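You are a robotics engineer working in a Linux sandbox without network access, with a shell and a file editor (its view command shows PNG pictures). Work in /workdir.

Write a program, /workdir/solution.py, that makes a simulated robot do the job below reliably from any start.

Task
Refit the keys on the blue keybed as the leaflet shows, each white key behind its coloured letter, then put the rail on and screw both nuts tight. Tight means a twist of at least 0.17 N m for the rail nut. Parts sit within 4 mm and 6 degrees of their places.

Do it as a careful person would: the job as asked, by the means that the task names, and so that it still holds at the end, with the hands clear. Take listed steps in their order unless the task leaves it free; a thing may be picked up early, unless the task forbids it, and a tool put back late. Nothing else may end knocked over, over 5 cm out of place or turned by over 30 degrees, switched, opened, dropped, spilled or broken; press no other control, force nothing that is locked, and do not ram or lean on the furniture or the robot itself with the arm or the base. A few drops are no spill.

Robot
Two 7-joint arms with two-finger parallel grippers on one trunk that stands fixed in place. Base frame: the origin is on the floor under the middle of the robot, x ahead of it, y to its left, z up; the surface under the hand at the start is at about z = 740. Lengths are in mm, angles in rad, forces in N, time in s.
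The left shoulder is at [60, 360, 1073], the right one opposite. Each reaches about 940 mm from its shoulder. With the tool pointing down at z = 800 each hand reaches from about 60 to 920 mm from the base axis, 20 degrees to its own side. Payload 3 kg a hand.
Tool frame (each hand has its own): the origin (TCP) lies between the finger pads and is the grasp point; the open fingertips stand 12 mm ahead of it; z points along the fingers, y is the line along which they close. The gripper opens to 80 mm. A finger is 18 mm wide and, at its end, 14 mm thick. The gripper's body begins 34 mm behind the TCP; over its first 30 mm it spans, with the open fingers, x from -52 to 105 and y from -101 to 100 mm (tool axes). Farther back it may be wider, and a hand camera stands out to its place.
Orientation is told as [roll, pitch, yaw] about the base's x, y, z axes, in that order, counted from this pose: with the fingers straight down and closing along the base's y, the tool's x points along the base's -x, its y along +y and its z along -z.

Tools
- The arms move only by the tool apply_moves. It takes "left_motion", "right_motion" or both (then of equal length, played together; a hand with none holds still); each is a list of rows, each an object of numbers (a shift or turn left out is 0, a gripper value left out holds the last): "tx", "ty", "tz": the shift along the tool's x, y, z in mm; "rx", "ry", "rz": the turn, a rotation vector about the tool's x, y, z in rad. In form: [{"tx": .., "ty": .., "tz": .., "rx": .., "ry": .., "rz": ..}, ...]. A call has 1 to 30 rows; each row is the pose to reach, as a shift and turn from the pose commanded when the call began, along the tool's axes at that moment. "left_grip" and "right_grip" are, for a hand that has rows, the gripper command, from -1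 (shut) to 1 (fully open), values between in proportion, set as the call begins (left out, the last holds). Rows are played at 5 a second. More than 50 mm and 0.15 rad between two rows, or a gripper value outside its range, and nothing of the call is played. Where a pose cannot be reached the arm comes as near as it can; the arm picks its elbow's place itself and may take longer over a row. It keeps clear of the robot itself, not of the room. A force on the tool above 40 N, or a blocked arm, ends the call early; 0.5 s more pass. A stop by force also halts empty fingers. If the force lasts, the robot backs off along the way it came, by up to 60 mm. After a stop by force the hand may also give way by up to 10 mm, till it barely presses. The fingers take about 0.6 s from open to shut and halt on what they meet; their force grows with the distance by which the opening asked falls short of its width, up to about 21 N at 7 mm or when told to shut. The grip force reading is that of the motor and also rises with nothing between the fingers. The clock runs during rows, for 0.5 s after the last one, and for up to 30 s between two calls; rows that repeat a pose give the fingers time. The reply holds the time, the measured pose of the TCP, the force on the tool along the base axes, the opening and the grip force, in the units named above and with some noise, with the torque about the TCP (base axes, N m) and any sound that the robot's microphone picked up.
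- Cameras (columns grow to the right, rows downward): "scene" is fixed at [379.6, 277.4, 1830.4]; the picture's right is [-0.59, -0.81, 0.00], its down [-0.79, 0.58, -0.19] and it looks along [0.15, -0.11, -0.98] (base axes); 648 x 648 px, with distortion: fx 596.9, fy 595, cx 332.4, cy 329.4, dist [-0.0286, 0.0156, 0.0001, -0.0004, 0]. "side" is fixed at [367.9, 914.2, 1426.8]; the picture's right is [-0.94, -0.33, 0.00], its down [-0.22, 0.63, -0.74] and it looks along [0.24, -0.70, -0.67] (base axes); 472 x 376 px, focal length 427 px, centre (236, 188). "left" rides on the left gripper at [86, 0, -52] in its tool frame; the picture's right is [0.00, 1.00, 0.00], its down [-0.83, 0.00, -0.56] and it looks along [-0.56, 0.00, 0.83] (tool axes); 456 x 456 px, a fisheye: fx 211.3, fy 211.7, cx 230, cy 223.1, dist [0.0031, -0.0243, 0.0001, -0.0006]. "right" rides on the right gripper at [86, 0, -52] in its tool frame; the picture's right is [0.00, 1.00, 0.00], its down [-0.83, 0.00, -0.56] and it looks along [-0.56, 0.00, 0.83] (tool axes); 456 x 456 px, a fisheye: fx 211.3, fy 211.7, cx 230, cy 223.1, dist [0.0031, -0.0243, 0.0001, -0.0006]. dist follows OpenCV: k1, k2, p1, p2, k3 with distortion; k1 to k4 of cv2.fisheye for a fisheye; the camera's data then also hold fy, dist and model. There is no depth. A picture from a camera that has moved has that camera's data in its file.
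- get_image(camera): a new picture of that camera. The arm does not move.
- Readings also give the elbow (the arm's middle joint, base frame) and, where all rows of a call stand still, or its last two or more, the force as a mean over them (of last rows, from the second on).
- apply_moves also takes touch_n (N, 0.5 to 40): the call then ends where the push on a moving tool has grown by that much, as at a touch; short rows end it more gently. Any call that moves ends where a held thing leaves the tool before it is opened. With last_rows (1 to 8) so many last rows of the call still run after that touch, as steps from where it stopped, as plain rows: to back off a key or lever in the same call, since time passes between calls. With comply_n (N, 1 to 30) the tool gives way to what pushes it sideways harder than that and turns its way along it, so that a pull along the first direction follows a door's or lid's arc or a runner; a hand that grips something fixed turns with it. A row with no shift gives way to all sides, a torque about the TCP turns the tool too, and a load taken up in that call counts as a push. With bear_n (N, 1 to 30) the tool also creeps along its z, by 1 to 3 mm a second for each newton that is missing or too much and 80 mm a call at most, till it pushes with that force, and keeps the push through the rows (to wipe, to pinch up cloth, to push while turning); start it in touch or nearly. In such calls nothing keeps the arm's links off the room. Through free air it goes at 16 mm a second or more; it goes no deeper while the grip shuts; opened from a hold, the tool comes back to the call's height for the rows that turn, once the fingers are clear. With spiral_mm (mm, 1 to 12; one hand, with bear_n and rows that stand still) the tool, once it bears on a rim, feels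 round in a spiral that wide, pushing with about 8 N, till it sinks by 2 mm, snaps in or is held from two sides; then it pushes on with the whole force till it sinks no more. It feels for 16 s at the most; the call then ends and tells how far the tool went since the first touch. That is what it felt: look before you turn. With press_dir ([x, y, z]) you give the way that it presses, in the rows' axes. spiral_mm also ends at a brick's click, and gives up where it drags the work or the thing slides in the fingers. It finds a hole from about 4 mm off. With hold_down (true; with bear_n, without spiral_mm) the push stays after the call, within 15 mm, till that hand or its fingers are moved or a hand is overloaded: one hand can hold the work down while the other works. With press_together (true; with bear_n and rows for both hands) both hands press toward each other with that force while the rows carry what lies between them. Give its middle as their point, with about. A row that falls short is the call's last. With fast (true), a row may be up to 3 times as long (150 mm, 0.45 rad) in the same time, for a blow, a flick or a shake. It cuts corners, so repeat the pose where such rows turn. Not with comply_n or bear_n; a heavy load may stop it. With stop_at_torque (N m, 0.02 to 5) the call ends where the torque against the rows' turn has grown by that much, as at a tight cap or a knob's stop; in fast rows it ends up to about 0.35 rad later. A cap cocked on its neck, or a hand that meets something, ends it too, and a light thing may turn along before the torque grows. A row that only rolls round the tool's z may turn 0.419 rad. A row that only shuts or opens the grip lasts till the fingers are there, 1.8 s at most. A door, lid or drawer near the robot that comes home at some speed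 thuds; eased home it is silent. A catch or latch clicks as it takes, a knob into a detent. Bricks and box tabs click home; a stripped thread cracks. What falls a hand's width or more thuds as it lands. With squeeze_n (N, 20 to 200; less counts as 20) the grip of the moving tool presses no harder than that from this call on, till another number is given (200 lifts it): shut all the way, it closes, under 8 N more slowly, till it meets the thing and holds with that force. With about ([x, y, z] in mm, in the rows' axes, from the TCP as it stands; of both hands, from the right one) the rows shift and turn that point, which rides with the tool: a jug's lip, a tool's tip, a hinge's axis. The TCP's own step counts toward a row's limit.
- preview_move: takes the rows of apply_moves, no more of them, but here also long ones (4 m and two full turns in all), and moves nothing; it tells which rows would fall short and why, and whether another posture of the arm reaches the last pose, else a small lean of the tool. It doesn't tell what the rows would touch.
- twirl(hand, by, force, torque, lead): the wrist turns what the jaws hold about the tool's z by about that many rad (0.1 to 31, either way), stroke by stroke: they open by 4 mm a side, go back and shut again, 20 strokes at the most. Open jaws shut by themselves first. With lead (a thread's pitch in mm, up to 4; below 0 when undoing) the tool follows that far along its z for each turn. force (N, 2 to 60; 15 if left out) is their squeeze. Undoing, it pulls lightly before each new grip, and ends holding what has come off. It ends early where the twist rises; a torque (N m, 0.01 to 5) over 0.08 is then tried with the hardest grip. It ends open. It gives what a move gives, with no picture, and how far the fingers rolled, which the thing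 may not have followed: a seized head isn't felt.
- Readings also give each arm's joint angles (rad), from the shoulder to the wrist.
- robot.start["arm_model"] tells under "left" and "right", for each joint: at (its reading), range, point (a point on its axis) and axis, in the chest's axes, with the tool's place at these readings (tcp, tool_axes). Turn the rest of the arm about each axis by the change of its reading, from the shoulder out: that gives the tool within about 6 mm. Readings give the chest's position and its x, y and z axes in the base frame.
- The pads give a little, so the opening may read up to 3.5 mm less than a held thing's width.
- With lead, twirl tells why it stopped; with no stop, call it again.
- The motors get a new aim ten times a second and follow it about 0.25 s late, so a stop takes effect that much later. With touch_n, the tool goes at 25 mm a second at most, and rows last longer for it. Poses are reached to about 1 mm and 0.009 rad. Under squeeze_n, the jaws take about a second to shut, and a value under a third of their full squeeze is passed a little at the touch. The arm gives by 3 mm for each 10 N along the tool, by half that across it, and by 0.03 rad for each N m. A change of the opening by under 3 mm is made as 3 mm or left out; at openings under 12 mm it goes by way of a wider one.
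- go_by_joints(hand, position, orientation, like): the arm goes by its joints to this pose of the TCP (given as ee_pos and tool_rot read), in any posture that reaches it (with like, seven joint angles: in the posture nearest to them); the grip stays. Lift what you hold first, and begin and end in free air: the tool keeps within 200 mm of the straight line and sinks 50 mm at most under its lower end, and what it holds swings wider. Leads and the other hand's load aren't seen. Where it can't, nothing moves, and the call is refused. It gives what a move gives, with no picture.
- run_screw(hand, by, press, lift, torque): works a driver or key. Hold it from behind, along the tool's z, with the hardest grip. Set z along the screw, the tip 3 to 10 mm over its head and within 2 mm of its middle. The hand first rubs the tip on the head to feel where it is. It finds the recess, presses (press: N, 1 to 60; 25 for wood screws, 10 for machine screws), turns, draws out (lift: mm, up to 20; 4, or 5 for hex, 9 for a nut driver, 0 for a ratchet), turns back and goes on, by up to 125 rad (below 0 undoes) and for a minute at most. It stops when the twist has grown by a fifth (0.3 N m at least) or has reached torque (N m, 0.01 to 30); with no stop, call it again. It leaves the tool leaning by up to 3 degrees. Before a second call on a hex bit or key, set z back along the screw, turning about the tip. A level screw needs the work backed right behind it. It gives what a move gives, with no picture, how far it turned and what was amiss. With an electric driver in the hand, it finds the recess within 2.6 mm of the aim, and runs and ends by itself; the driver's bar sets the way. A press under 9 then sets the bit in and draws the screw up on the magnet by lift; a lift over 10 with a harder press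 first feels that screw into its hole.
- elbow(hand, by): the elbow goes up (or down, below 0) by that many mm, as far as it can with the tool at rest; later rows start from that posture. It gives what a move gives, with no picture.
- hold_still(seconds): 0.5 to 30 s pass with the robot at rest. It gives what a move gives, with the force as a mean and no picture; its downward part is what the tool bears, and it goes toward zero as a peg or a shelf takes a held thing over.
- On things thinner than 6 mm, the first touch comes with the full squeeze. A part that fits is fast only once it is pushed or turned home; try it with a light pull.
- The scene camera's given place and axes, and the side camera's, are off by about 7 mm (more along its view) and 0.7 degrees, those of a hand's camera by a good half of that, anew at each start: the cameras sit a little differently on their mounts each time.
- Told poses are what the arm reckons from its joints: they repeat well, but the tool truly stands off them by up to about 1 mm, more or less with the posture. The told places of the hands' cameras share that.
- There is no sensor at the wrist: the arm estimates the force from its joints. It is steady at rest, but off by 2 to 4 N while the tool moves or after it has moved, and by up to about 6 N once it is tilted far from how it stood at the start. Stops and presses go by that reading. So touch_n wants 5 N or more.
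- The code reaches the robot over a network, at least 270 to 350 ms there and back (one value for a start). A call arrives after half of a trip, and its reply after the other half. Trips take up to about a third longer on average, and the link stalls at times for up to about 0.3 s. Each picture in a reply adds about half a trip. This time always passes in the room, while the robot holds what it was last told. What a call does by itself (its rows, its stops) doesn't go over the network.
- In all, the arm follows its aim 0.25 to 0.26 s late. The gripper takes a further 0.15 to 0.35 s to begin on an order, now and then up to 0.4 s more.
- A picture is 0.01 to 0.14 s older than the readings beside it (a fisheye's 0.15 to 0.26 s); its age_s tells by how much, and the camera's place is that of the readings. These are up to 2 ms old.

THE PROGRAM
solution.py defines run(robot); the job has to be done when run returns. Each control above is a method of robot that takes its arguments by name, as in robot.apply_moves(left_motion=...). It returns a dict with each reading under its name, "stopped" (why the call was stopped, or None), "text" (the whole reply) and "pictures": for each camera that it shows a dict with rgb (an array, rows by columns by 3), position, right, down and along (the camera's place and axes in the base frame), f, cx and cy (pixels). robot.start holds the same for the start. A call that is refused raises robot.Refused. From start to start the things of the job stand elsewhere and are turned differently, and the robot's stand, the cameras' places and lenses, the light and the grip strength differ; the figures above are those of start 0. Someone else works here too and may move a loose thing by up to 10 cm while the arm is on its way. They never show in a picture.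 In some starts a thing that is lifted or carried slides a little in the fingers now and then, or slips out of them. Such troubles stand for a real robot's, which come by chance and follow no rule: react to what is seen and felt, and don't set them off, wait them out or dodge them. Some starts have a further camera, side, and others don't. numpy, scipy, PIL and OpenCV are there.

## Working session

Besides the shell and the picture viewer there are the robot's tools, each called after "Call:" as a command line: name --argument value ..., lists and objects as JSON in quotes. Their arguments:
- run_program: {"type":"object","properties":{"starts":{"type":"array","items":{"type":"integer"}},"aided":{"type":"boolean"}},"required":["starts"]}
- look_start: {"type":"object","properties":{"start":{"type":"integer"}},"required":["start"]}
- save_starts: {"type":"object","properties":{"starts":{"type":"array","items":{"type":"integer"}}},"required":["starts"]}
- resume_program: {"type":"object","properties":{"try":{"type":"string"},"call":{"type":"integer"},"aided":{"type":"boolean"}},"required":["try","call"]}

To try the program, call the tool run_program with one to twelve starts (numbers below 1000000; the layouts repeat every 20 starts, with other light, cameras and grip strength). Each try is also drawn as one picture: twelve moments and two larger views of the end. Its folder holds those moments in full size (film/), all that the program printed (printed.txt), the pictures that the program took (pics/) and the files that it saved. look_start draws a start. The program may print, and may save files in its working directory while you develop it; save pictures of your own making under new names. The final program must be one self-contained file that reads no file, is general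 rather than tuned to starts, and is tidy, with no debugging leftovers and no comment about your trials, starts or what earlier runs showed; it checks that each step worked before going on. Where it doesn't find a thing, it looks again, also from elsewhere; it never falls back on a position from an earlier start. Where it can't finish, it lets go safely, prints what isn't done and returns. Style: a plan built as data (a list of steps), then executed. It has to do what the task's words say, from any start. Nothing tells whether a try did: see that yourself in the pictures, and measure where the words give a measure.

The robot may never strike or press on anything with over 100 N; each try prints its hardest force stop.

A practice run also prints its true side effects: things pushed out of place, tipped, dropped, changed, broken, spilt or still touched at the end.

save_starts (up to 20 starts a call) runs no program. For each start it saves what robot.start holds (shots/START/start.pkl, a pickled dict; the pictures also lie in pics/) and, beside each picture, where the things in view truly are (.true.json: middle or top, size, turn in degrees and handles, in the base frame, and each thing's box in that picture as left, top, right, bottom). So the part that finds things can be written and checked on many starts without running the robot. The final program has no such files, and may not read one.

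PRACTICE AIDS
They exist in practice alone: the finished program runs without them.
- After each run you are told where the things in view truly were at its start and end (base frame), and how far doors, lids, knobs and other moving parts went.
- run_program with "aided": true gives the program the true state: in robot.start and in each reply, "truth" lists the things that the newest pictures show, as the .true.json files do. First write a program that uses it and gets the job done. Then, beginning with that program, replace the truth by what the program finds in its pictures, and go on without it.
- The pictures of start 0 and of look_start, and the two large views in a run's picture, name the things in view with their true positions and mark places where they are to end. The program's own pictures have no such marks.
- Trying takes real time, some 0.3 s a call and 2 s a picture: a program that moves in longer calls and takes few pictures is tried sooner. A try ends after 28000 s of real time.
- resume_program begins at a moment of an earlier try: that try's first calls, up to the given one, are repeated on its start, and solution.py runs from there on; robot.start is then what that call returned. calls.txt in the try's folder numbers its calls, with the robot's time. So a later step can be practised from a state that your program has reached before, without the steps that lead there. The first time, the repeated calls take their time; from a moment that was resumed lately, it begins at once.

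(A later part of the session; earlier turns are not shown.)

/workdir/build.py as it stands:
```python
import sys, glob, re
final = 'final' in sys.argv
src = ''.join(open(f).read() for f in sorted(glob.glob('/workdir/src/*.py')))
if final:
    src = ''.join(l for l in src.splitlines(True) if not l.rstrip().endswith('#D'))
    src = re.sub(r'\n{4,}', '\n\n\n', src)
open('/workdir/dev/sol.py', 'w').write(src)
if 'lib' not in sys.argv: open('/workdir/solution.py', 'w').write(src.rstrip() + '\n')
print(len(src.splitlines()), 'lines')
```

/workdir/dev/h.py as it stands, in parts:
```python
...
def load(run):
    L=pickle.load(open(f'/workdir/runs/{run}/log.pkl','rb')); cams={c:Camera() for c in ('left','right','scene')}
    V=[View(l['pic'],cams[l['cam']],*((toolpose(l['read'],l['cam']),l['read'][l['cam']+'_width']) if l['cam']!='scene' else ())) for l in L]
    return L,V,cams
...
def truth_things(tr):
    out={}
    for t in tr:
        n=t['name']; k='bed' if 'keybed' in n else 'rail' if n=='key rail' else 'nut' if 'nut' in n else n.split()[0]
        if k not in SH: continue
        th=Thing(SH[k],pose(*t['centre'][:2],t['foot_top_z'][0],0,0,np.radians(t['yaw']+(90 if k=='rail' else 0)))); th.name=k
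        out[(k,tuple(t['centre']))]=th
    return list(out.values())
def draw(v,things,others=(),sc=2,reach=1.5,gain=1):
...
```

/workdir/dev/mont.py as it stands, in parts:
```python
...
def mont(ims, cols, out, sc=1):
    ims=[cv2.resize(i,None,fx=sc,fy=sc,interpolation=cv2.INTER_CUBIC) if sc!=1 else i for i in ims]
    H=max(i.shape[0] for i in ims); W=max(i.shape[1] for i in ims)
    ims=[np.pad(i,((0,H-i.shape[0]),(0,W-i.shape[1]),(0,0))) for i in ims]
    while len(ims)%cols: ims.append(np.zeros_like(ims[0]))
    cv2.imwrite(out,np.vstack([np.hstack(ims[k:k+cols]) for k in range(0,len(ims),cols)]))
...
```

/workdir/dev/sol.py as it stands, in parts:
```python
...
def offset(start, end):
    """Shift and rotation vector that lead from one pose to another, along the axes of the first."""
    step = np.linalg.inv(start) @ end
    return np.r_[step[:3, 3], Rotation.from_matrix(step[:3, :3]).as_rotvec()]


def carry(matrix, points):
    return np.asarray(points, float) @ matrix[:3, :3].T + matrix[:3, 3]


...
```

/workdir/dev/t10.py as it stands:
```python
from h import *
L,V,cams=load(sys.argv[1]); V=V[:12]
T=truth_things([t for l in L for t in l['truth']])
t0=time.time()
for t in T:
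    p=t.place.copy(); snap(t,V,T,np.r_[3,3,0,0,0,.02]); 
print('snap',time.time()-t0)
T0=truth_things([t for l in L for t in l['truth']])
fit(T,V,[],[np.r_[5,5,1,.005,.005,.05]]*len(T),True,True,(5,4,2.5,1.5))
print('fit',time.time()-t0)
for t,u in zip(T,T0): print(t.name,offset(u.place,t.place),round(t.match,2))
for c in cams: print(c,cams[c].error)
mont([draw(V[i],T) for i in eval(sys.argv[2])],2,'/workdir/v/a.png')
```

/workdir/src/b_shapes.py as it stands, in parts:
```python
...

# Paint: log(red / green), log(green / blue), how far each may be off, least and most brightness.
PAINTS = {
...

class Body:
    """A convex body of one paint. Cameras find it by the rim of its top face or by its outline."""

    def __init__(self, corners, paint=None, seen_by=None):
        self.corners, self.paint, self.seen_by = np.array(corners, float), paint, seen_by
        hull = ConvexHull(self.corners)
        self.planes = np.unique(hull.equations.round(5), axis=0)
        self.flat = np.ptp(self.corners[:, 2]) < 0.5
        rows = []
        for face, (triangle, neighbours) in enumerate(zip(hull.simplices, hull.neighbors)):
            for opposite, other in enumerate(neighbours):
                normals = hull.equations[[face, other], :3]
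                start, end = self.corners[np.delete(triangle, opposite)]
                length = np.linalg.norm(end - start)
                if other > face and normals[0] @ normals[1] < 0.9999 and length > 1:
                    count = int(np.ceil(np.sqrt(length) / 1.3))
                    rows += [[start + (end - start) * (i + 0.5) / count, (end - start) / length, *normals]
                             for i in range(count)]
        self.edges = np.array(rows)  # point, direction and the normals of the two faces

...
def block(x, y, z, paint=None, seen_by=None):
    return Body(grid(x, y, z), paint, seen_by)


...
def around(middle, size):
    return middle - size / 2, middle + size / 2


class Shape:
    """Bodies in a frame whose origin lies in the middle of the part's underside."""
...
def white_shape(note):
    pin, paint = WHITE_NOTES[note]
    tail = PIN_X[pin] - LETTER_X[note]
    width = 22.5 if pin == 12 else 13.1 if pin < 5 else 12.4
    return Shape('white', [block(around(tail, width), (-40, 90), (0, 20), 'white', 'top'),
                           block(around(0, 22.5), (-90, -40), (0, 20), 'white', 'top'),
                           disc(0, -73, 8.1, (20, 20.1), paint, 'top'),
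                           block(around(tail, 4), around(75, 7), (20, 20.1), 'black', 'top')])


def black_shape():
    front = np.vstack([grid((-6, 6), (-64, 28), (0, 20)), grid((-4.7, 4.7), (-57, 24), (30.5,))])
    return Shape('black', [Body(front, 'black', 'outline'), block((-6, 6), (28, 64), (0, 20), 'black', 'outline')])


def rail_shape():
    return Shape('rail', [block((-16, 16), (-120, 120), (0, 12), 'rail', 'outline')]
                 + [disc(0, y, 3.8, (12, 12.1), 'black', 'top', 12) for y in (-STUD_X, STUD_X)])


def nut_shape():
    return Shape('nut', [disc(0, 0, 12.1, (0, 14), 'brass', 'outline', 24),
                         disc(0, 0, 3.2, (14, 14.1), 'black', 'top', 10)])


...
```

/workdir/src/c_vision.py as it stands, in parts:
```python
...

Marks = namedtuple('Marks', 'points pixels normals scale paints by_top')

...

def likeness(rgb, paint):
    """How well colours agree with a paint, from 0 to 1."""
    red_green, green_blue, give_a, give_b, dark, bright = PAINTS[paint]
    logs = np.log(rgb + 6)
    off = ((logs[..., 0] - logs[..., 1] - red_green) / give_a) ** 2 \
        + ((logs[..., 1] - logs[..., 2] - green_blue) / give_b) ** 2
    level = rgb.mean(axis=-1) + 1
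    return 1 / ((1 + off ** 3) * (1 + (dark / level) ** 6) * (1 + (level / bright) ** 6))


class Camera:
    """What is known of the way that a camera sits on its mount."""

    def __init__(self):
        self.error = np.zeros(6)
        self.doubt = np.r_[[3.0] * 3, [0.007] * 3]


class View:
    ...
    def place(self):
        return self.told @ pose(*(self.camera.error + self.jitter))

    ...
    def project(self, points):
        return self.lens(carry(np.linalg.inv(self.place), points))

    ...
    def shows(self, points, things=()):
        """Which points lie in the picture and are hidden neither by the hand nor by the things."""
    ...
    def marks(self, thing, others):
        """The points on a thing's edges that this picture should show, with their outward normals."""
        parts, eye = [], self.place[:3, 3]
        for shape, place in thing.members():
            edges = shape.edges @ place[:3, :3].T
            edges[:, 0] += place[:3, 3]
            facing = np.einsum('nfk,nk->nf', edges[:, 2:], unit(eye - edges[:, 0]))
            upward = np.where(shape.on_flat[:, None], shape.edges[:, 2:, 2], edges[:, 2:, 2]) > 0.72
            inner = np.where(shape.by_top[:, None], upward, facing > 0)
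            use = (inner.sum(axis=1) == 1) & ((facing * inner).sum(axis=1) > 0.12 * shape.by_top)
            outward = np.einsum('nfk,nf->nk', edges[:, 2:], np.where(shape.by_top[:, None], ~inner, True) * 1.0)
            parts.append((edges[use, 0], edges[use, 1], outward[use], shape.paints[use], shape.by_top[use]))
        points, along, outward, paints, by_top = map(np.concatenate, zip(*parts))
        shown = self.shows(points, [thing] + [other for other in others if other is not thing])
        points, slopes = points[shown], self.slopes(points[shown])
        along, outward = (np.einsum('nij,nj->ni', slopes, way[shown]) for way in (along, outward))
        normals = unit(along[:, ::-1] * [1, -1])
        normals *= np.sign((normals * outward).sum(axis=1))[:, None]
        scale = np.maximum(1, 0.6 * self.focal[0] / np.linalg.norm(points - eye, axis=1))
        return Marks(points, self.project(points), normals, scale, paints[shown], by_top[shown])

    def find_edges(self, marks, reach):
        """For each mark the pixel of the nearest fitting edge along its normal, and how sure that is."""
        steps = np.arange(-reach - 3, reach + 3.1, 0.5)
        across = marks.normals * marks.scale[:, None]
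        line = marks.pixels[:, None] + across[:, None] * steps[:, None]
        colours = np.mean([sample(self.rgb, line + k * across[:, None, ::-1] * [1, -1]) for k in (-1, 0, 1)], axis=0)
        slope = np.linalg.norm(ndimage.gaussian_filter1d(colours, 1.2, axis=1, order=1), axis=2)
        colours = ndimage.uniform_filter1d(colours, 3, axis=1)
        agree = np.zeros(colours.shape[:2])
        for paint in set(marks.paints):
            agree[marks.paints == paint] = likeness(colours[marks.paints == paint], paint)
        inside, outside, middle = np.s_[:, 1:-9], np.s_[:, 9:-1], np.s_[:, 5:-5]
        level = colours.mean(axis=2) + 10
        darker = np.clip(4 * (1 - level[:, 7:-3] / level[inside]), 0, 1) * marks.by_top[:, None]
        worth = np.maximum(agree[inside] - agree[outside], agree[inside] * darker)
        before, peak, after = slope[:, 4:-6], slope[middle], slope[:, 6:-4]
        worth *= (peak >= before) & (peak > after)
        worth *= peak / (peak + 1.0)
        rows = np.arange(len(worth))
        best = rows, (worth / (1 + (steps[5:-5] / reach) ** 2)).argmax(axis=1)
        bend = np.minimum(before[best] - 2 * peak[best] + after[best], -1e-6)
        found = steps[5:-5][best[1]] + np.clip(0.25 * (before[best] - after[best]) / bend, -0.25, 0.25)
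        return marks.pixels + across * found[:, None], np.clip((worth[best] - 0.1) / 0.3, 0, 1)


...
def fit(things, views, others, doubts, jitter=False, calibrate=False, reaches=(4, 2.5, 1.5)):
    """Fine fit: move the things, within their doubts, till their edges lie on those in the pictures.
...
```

View /workdir/v/a.png

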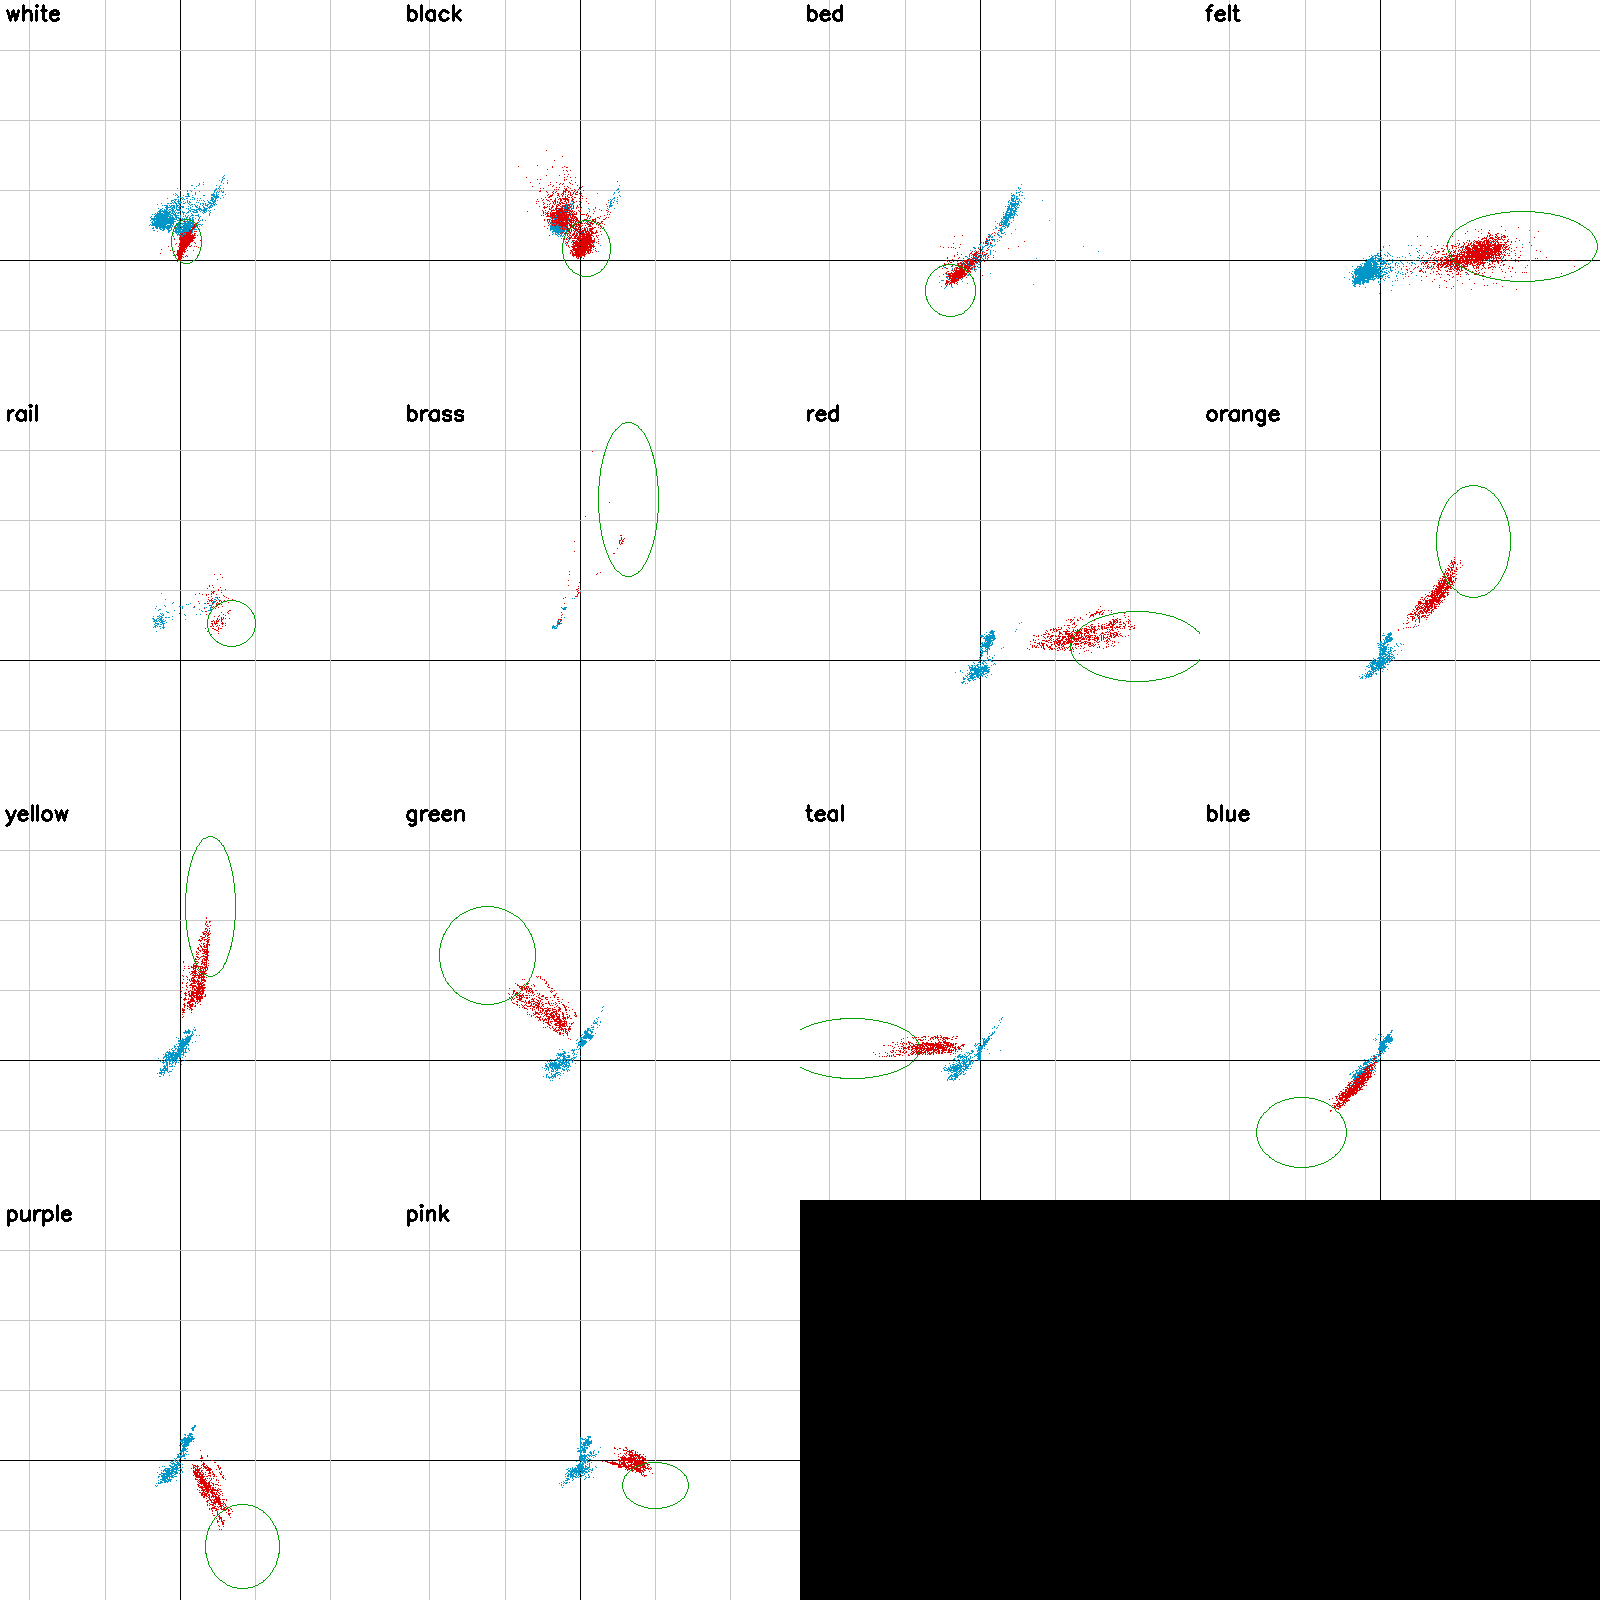

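```bash
cd /workdir; python3 - <<'E'
import re
s=open('src/b_shapes.py').read()
a=s.index('# Paint:'); b=s.index('class Body')
s=s[:a]+'''# A paint is a band of tints (log red / green, log green / blue) from its palest to its fullest look,
# with the band's half width and the least and most brightness.
PAINTS = {
    'white': ((0.00, 0.03), (0.06, 0.17), 0.09, 115, 999), 'black': ((0.04, 0.07), (0.00, 0.11), 0.11, 0, 125),
    'bed': ((-0.12, -0.07), (-0.28, -0.28), 0.11, 15, 190), 'felt': ((0.50, 0.00), (1.20, 0.15), 0.22, 10, 160),
    'rail': ((0.27, 0.22), (0.36, 0.36), 0.14, 12, 135), 'brass': ((0.15, 0.88), (0.35, 1.90), 0.22, 12, 999),
    'mat': ((-0.13, 0.27), (-0.32, 0.45), 0.12, 25, 180), 'wood': ((0.20, 0.40), (0.32, 0.62), 0.11, 70, 999),
    'red': ((0.50, 0.14), (1.40, 0.30), 0.15, 30, 190), 'orange': ((0.29, 0.37), (0.80, 1.20), 0.11, 50, 999),
    'yellow': ((0.09, 0.45), (0.25, 1.50), 0.11, 60, 999), 'green': ((-0.13, 0.27), (-0.80, 0.85), 0.12, 30, 999),
    'teal': ((-0.22, 0.08), (-1.10, 0.08), 0.12, 35, 999), 'blue': ((-0.09, -0.09), (-0.60, -0.65), 0.12, 30, 999),
    'purple': ((0.14, -0.12), (0.45, -0.70), 0.12, 30, 999), 'pink': ((0.28, -0.01), (0.58, -0.14), 0.11, 95, 999),
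    'hole': ((0.00, 0.00), (0.10, 0.30), 0.60, 0, 150),
}


'''+s[b:]
s=s.replace("(20, 20.1), 'black', 'top')","(20, 20.1), 'hole', 'top')").replace("(12, 12.1), 'black'","(12, 12.1), 'hole'").replace("(14, 14.1), 'black'","(14, 14.1), 'hole'")
s=s.replace("count = int(np.ceil(np.sqrt(length) / 1.3))","count = round(np.sqrt(length) / 1.25)")
open('src/b_shapes.py','w').write(s)
s=open('src/c_vision.py').read()
a=s.index('def likeness'); b=s.index('class Camera')
s=s[:a]+'''def likeness(rgb, paint):
    """How well colours agree with a paint, from 0 to 1."""
    pale, full, width, dark, bright = PAINTS[paint]
    band = np.subtract(full, pale)
    tint = -np.diff(np.log(rgb + 6), axis=-1) - pale
    off = ((tint - np.clip(tint @ band / (band @ band), 0, 1)[..., None] * band) ** 2).sum(axis=-1) / width ** 2
    level = rgb.mean(axis=-1) + 1
    agree = 1 / ((1 + off ** 3) * (1 + (dark / level) ** 6) * (1 + (level / bright) ** 6))
    return np.maximum(agree, 1 / (1 + (level / 26) ** 4)) if paint == 'black' else agree


'''+s[b:]
s=s.replace("""        level = colours.mean(axis=2) + 10
        darker = np.clip(4 * (1 - level[:, 7:-3] / level[inside]), 0, 1) * marks.by_top[:, None]
        worth = np.maximum(agree[inside] - agree[outside], agree[inside] * darker)
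""","""        level = np.log(colours.mean(axis=2) + 10)
        lighter_inside = np.where(np.isin(marks.paints, ('black', 'hole')), -1, marks.by_top)[:, None]
        shading = np.clip(4 * lighter_inside * (level[:, 2:-8] - level[:, 8:-2]), 0, 1)
        worth = np.maximum(agree[inside] - agree[outside], agree[inside] * shading)
""")
s=s.replace("""        shown = self.shows(points, [thing] + [other for other in others if other is not thing])
""","""        shown = np.linalg.norm(points - eye, axis=1) < (SIGHT if self.fisheye else np.inf)
        shown[shown] = self.shows(points[shown], [thing] + [other for other in others if other is not thing])
""")
s=s.replace("""Marks = namedtuple""","""SIGHT = 340.0  # beyond this a hand camera shows too little of an edge
Marks = namedtuple""")
open('src/c_vision.py','w').write(s)
E
python3 build.py lib; cd dev; sed -i 's/^for t in T:$/for t in []:/; s/(5,4,2.5,1.5)/(6,4,2.5,1.5)/' t10.py; python3 t10.py 006_start1 "[1,3,9,10]"
```

```text
413 lines
snap 2.86102294921875e-06
fit 2.511965274810791
bed [ 1.024 -0.212 -0.039  0.004 -0.001  0.005] 0.8
red [ 0.008 -0.656  0.04  -0.001  0.001 -0.001] 0.97
black [-0.071 -0.302 -0.374  0.001 -0.001 -0.01 ] 0.71
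orange [ 0.937 -0.975 -0.222  0.002  0.001 -0.009] 0.97
black [ 0.099 -0.729  0.169 -0.004 -0.003 -0.003] 0.75
yellow [ 0.903 -1.034 -0.391  0.003 -0.    -0.008] 0.96
green [ 0.276 -0.706  0.109  0.    -0.001 -0.002] 0.97
black [ 0.284 -0.791 -0.08  -0.    -0.    -0.01 ] 0.69
teal [ 0.818 -0.643 -0.191  0.001  0.001 -0.008] 0.95
black [ 0.576 -0.844 -0.242 -0.004 -0.001 -0.003] 0.71
blue [-0.077 -0.742  0.227  0.001 -0.001 -0.001] 0.98
black [ 0.07  -0.638 -0.229 -0.001 -0.001 -0.001] 0.88
purple [ 0.131 -0.742 -0.018  0.    -0.001 -0.002] 0.98
pink [ 0.97  -0.669 -0.221  0.002  0.    -0.008] 0.98
rail [-0.231 -1.041 -0.318 -0.003  0.003 -0.012] 0.83
nut [ 1.188  0.319 -0.313 -0.     0.    -0.036] 0.55
left [-2.833  3.366  0.127 -0.004 -0.005  0.003]
right [ 0.092  2.507 -6.992 -0.003  0.001 -0.004]
scene [0. 0. 0. 0. 0. 0.]
```

View /workdir/v/a.png

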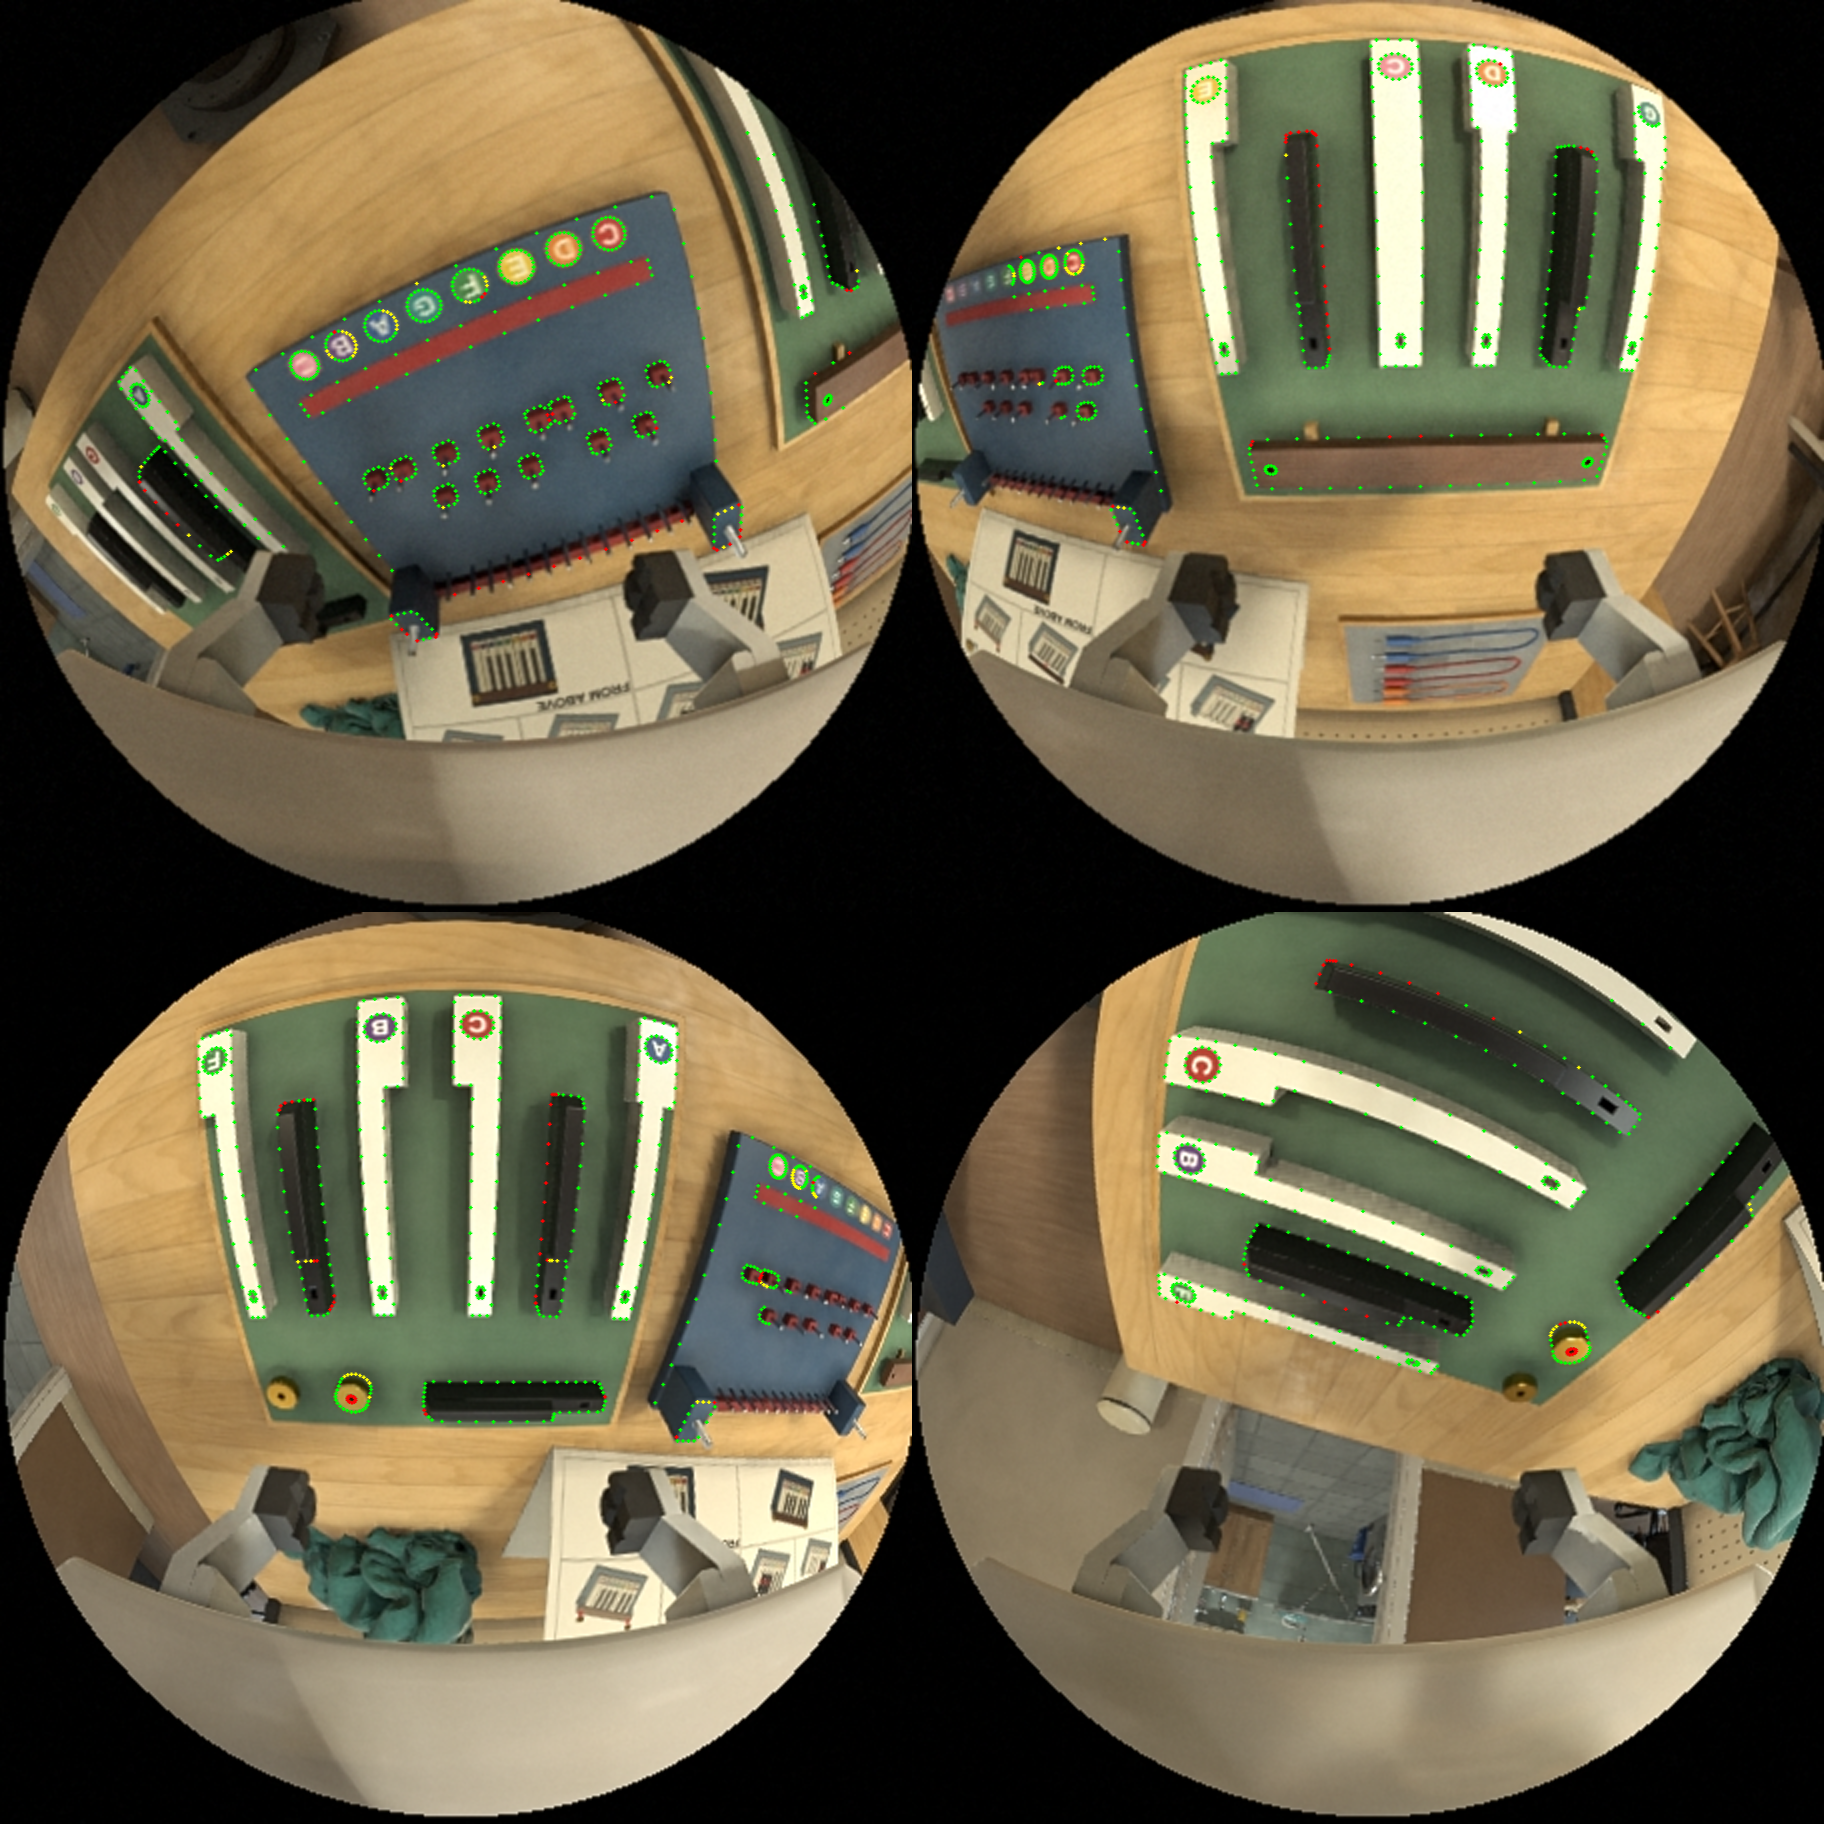

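```bash
cd /workdir; sed -i "s|1 / (1 + (level / 26) \*\* 4)|1 / (1 + (level / 45) ** 4)|" src/c_vision.py
python3 - <<'E'
s=open('/workdir/src/b_shapes.py').read()
s=s.replace("""    return Shape('black', [Body(front, 'black', 'outline'), block((-6, 6), (28, 64), (0, 20), 'black', 'outline')])""","""    return Shape('black', [Body(front, 'black', 'outline'), block((-6, 6), (28, 64), (0, 20), 'black', 'outline'),
                           block(around(0, 4), around(49, 7), (20, 20.1), 'hole', 'top')])""")
open('/workdir/src/b_shapes.py','w').write(s)
E
python3 build.py lib; cd dev; cat > t13.py <<'E'
from h import *
L,V,cams=load('003_start19'); V=V[:31]
T=truth_things([t for l in L for t in l['truth']])
fit(T,V,[],[np.r_[2,2,1,.005,.005,.02]]*len(T),True,True,(6,4,2.5,1.5))
T0=truth_things([t for l in L for t in l['truth']])
for t,u in zip(T,T0): print(t.name,offset(u.place,t.place),round(t.match,2))
print([cams[c].error for c in cams])
pickle.dump({c:cams[c].error for c in cams},open('cam19.pkl','wb'))
def crop(v,t,pt,size,sc):
    im=draw(v,[t],T,sc,gain=1.6); u=(v.project(carry(t.place,[pt]))[0]*sc).astype(int); h=size//2
    im=np.pad(im,((h,h),(h,h),(0,0))); return im[u[1]:u[1]+size,u[0]:u[0]+size]
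ims=[]
def best(t,pt,n):
    P=carry(t.place,[pt]); c=[(np.linalg.norm(v.place[:3,3]-P[0]),i) for i,v in enumerate(V) if v.shows(P)[0]]; return [V[i] for _,i in sorted(c)[:n]]
nut=[t for t in T if t.name=='nut'][0]; bed=T[0]
for v in best(nut,(0,0,10),4): ims.append(crop(v,nut,(0,0,10),400,8))
for v in best(bed,(-108,82,59),4): ims.append(crop(v,bed,(-108,82,59),400,6))
bl=[t for t in T if t.name=='black']
for pt in ((0,-55,25),(0,35,25)):
  c=sorted([(np.linalg.norm(v.place[:3,3]-carry(t.place,pt))-.8*abs(offset(t.place,v.place)[0]),i,j) for i,v in enumerate(V) for j,t in enumerate(bl) if v.shows(carry(t.place,[pt]),T)[0] or 1 and v.shows(carry(t.place,[pt]))[0]])[:4]
  for _,i,j in c: ims.append(crop(V[i],bl[j],pt,400,5))
mont(ims,4,'/workdir/v/a.png')
E
python3 t13.py
```

```text
414 lines
bed [ 0.129 -0.536 -0.299 -0.001 -0.    -0.002] 0.83
red [ 0.934 -1.483  0.119  0.    -0.001 -0.005] 0.9
black [-0.536 -0.659  0.006 -0.001 -0.003 -0.002] 0.88
orange [-0.522 -0.726 -0.013  0.     0.    -0.002] 0.96
black [ 0.358 -0.557  0.132 -0.002  0.001 -0.005] 0.74
yellow [-0.388 -0.665  0.086  0.     0.003 -0.002] 0.9
green [ 1.823 -0.589 -0.008  0.002  0.001  0.002] 0.93
black [-0.332 -0.825  0.117 -0.001 -0.    -0.002] 0.83
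teal [-0.658 -0.711  0.008  0.    -0.001 -0.002] 0.94
black [ 0.844 -1.343  0.004 -0.003  0.001 -0.006] 0.82
blue [ 0.69  -0.474  0.162 -0.    -0.004 -0.005] 0.94
black [-0.563 -1.023  0.174 -0.002 -0.003 -0.002] 0.89
purple [ 1.105 -1.433  0.089  0.    -0.001 -0.005] 0.94
pink [-0.428 -0.708 -0.011 -0.    -0.    -0.002] 0.9
rail [-0.642 -0.216  0.041 -0.     0.008 -0.001] 0.9
nut [ 1.375 -0.91  -0.126 -0.001  0.001 -0.001] 0.55
[array([-1.496, -1.97 ,  2.896, -0.001,  0.004, -0.002]), array([-0.362,  0.32 ,  0.176,  0.001, -0.001,  0.007]), array([0., 0., 0., 0., 0., 0.])]
```

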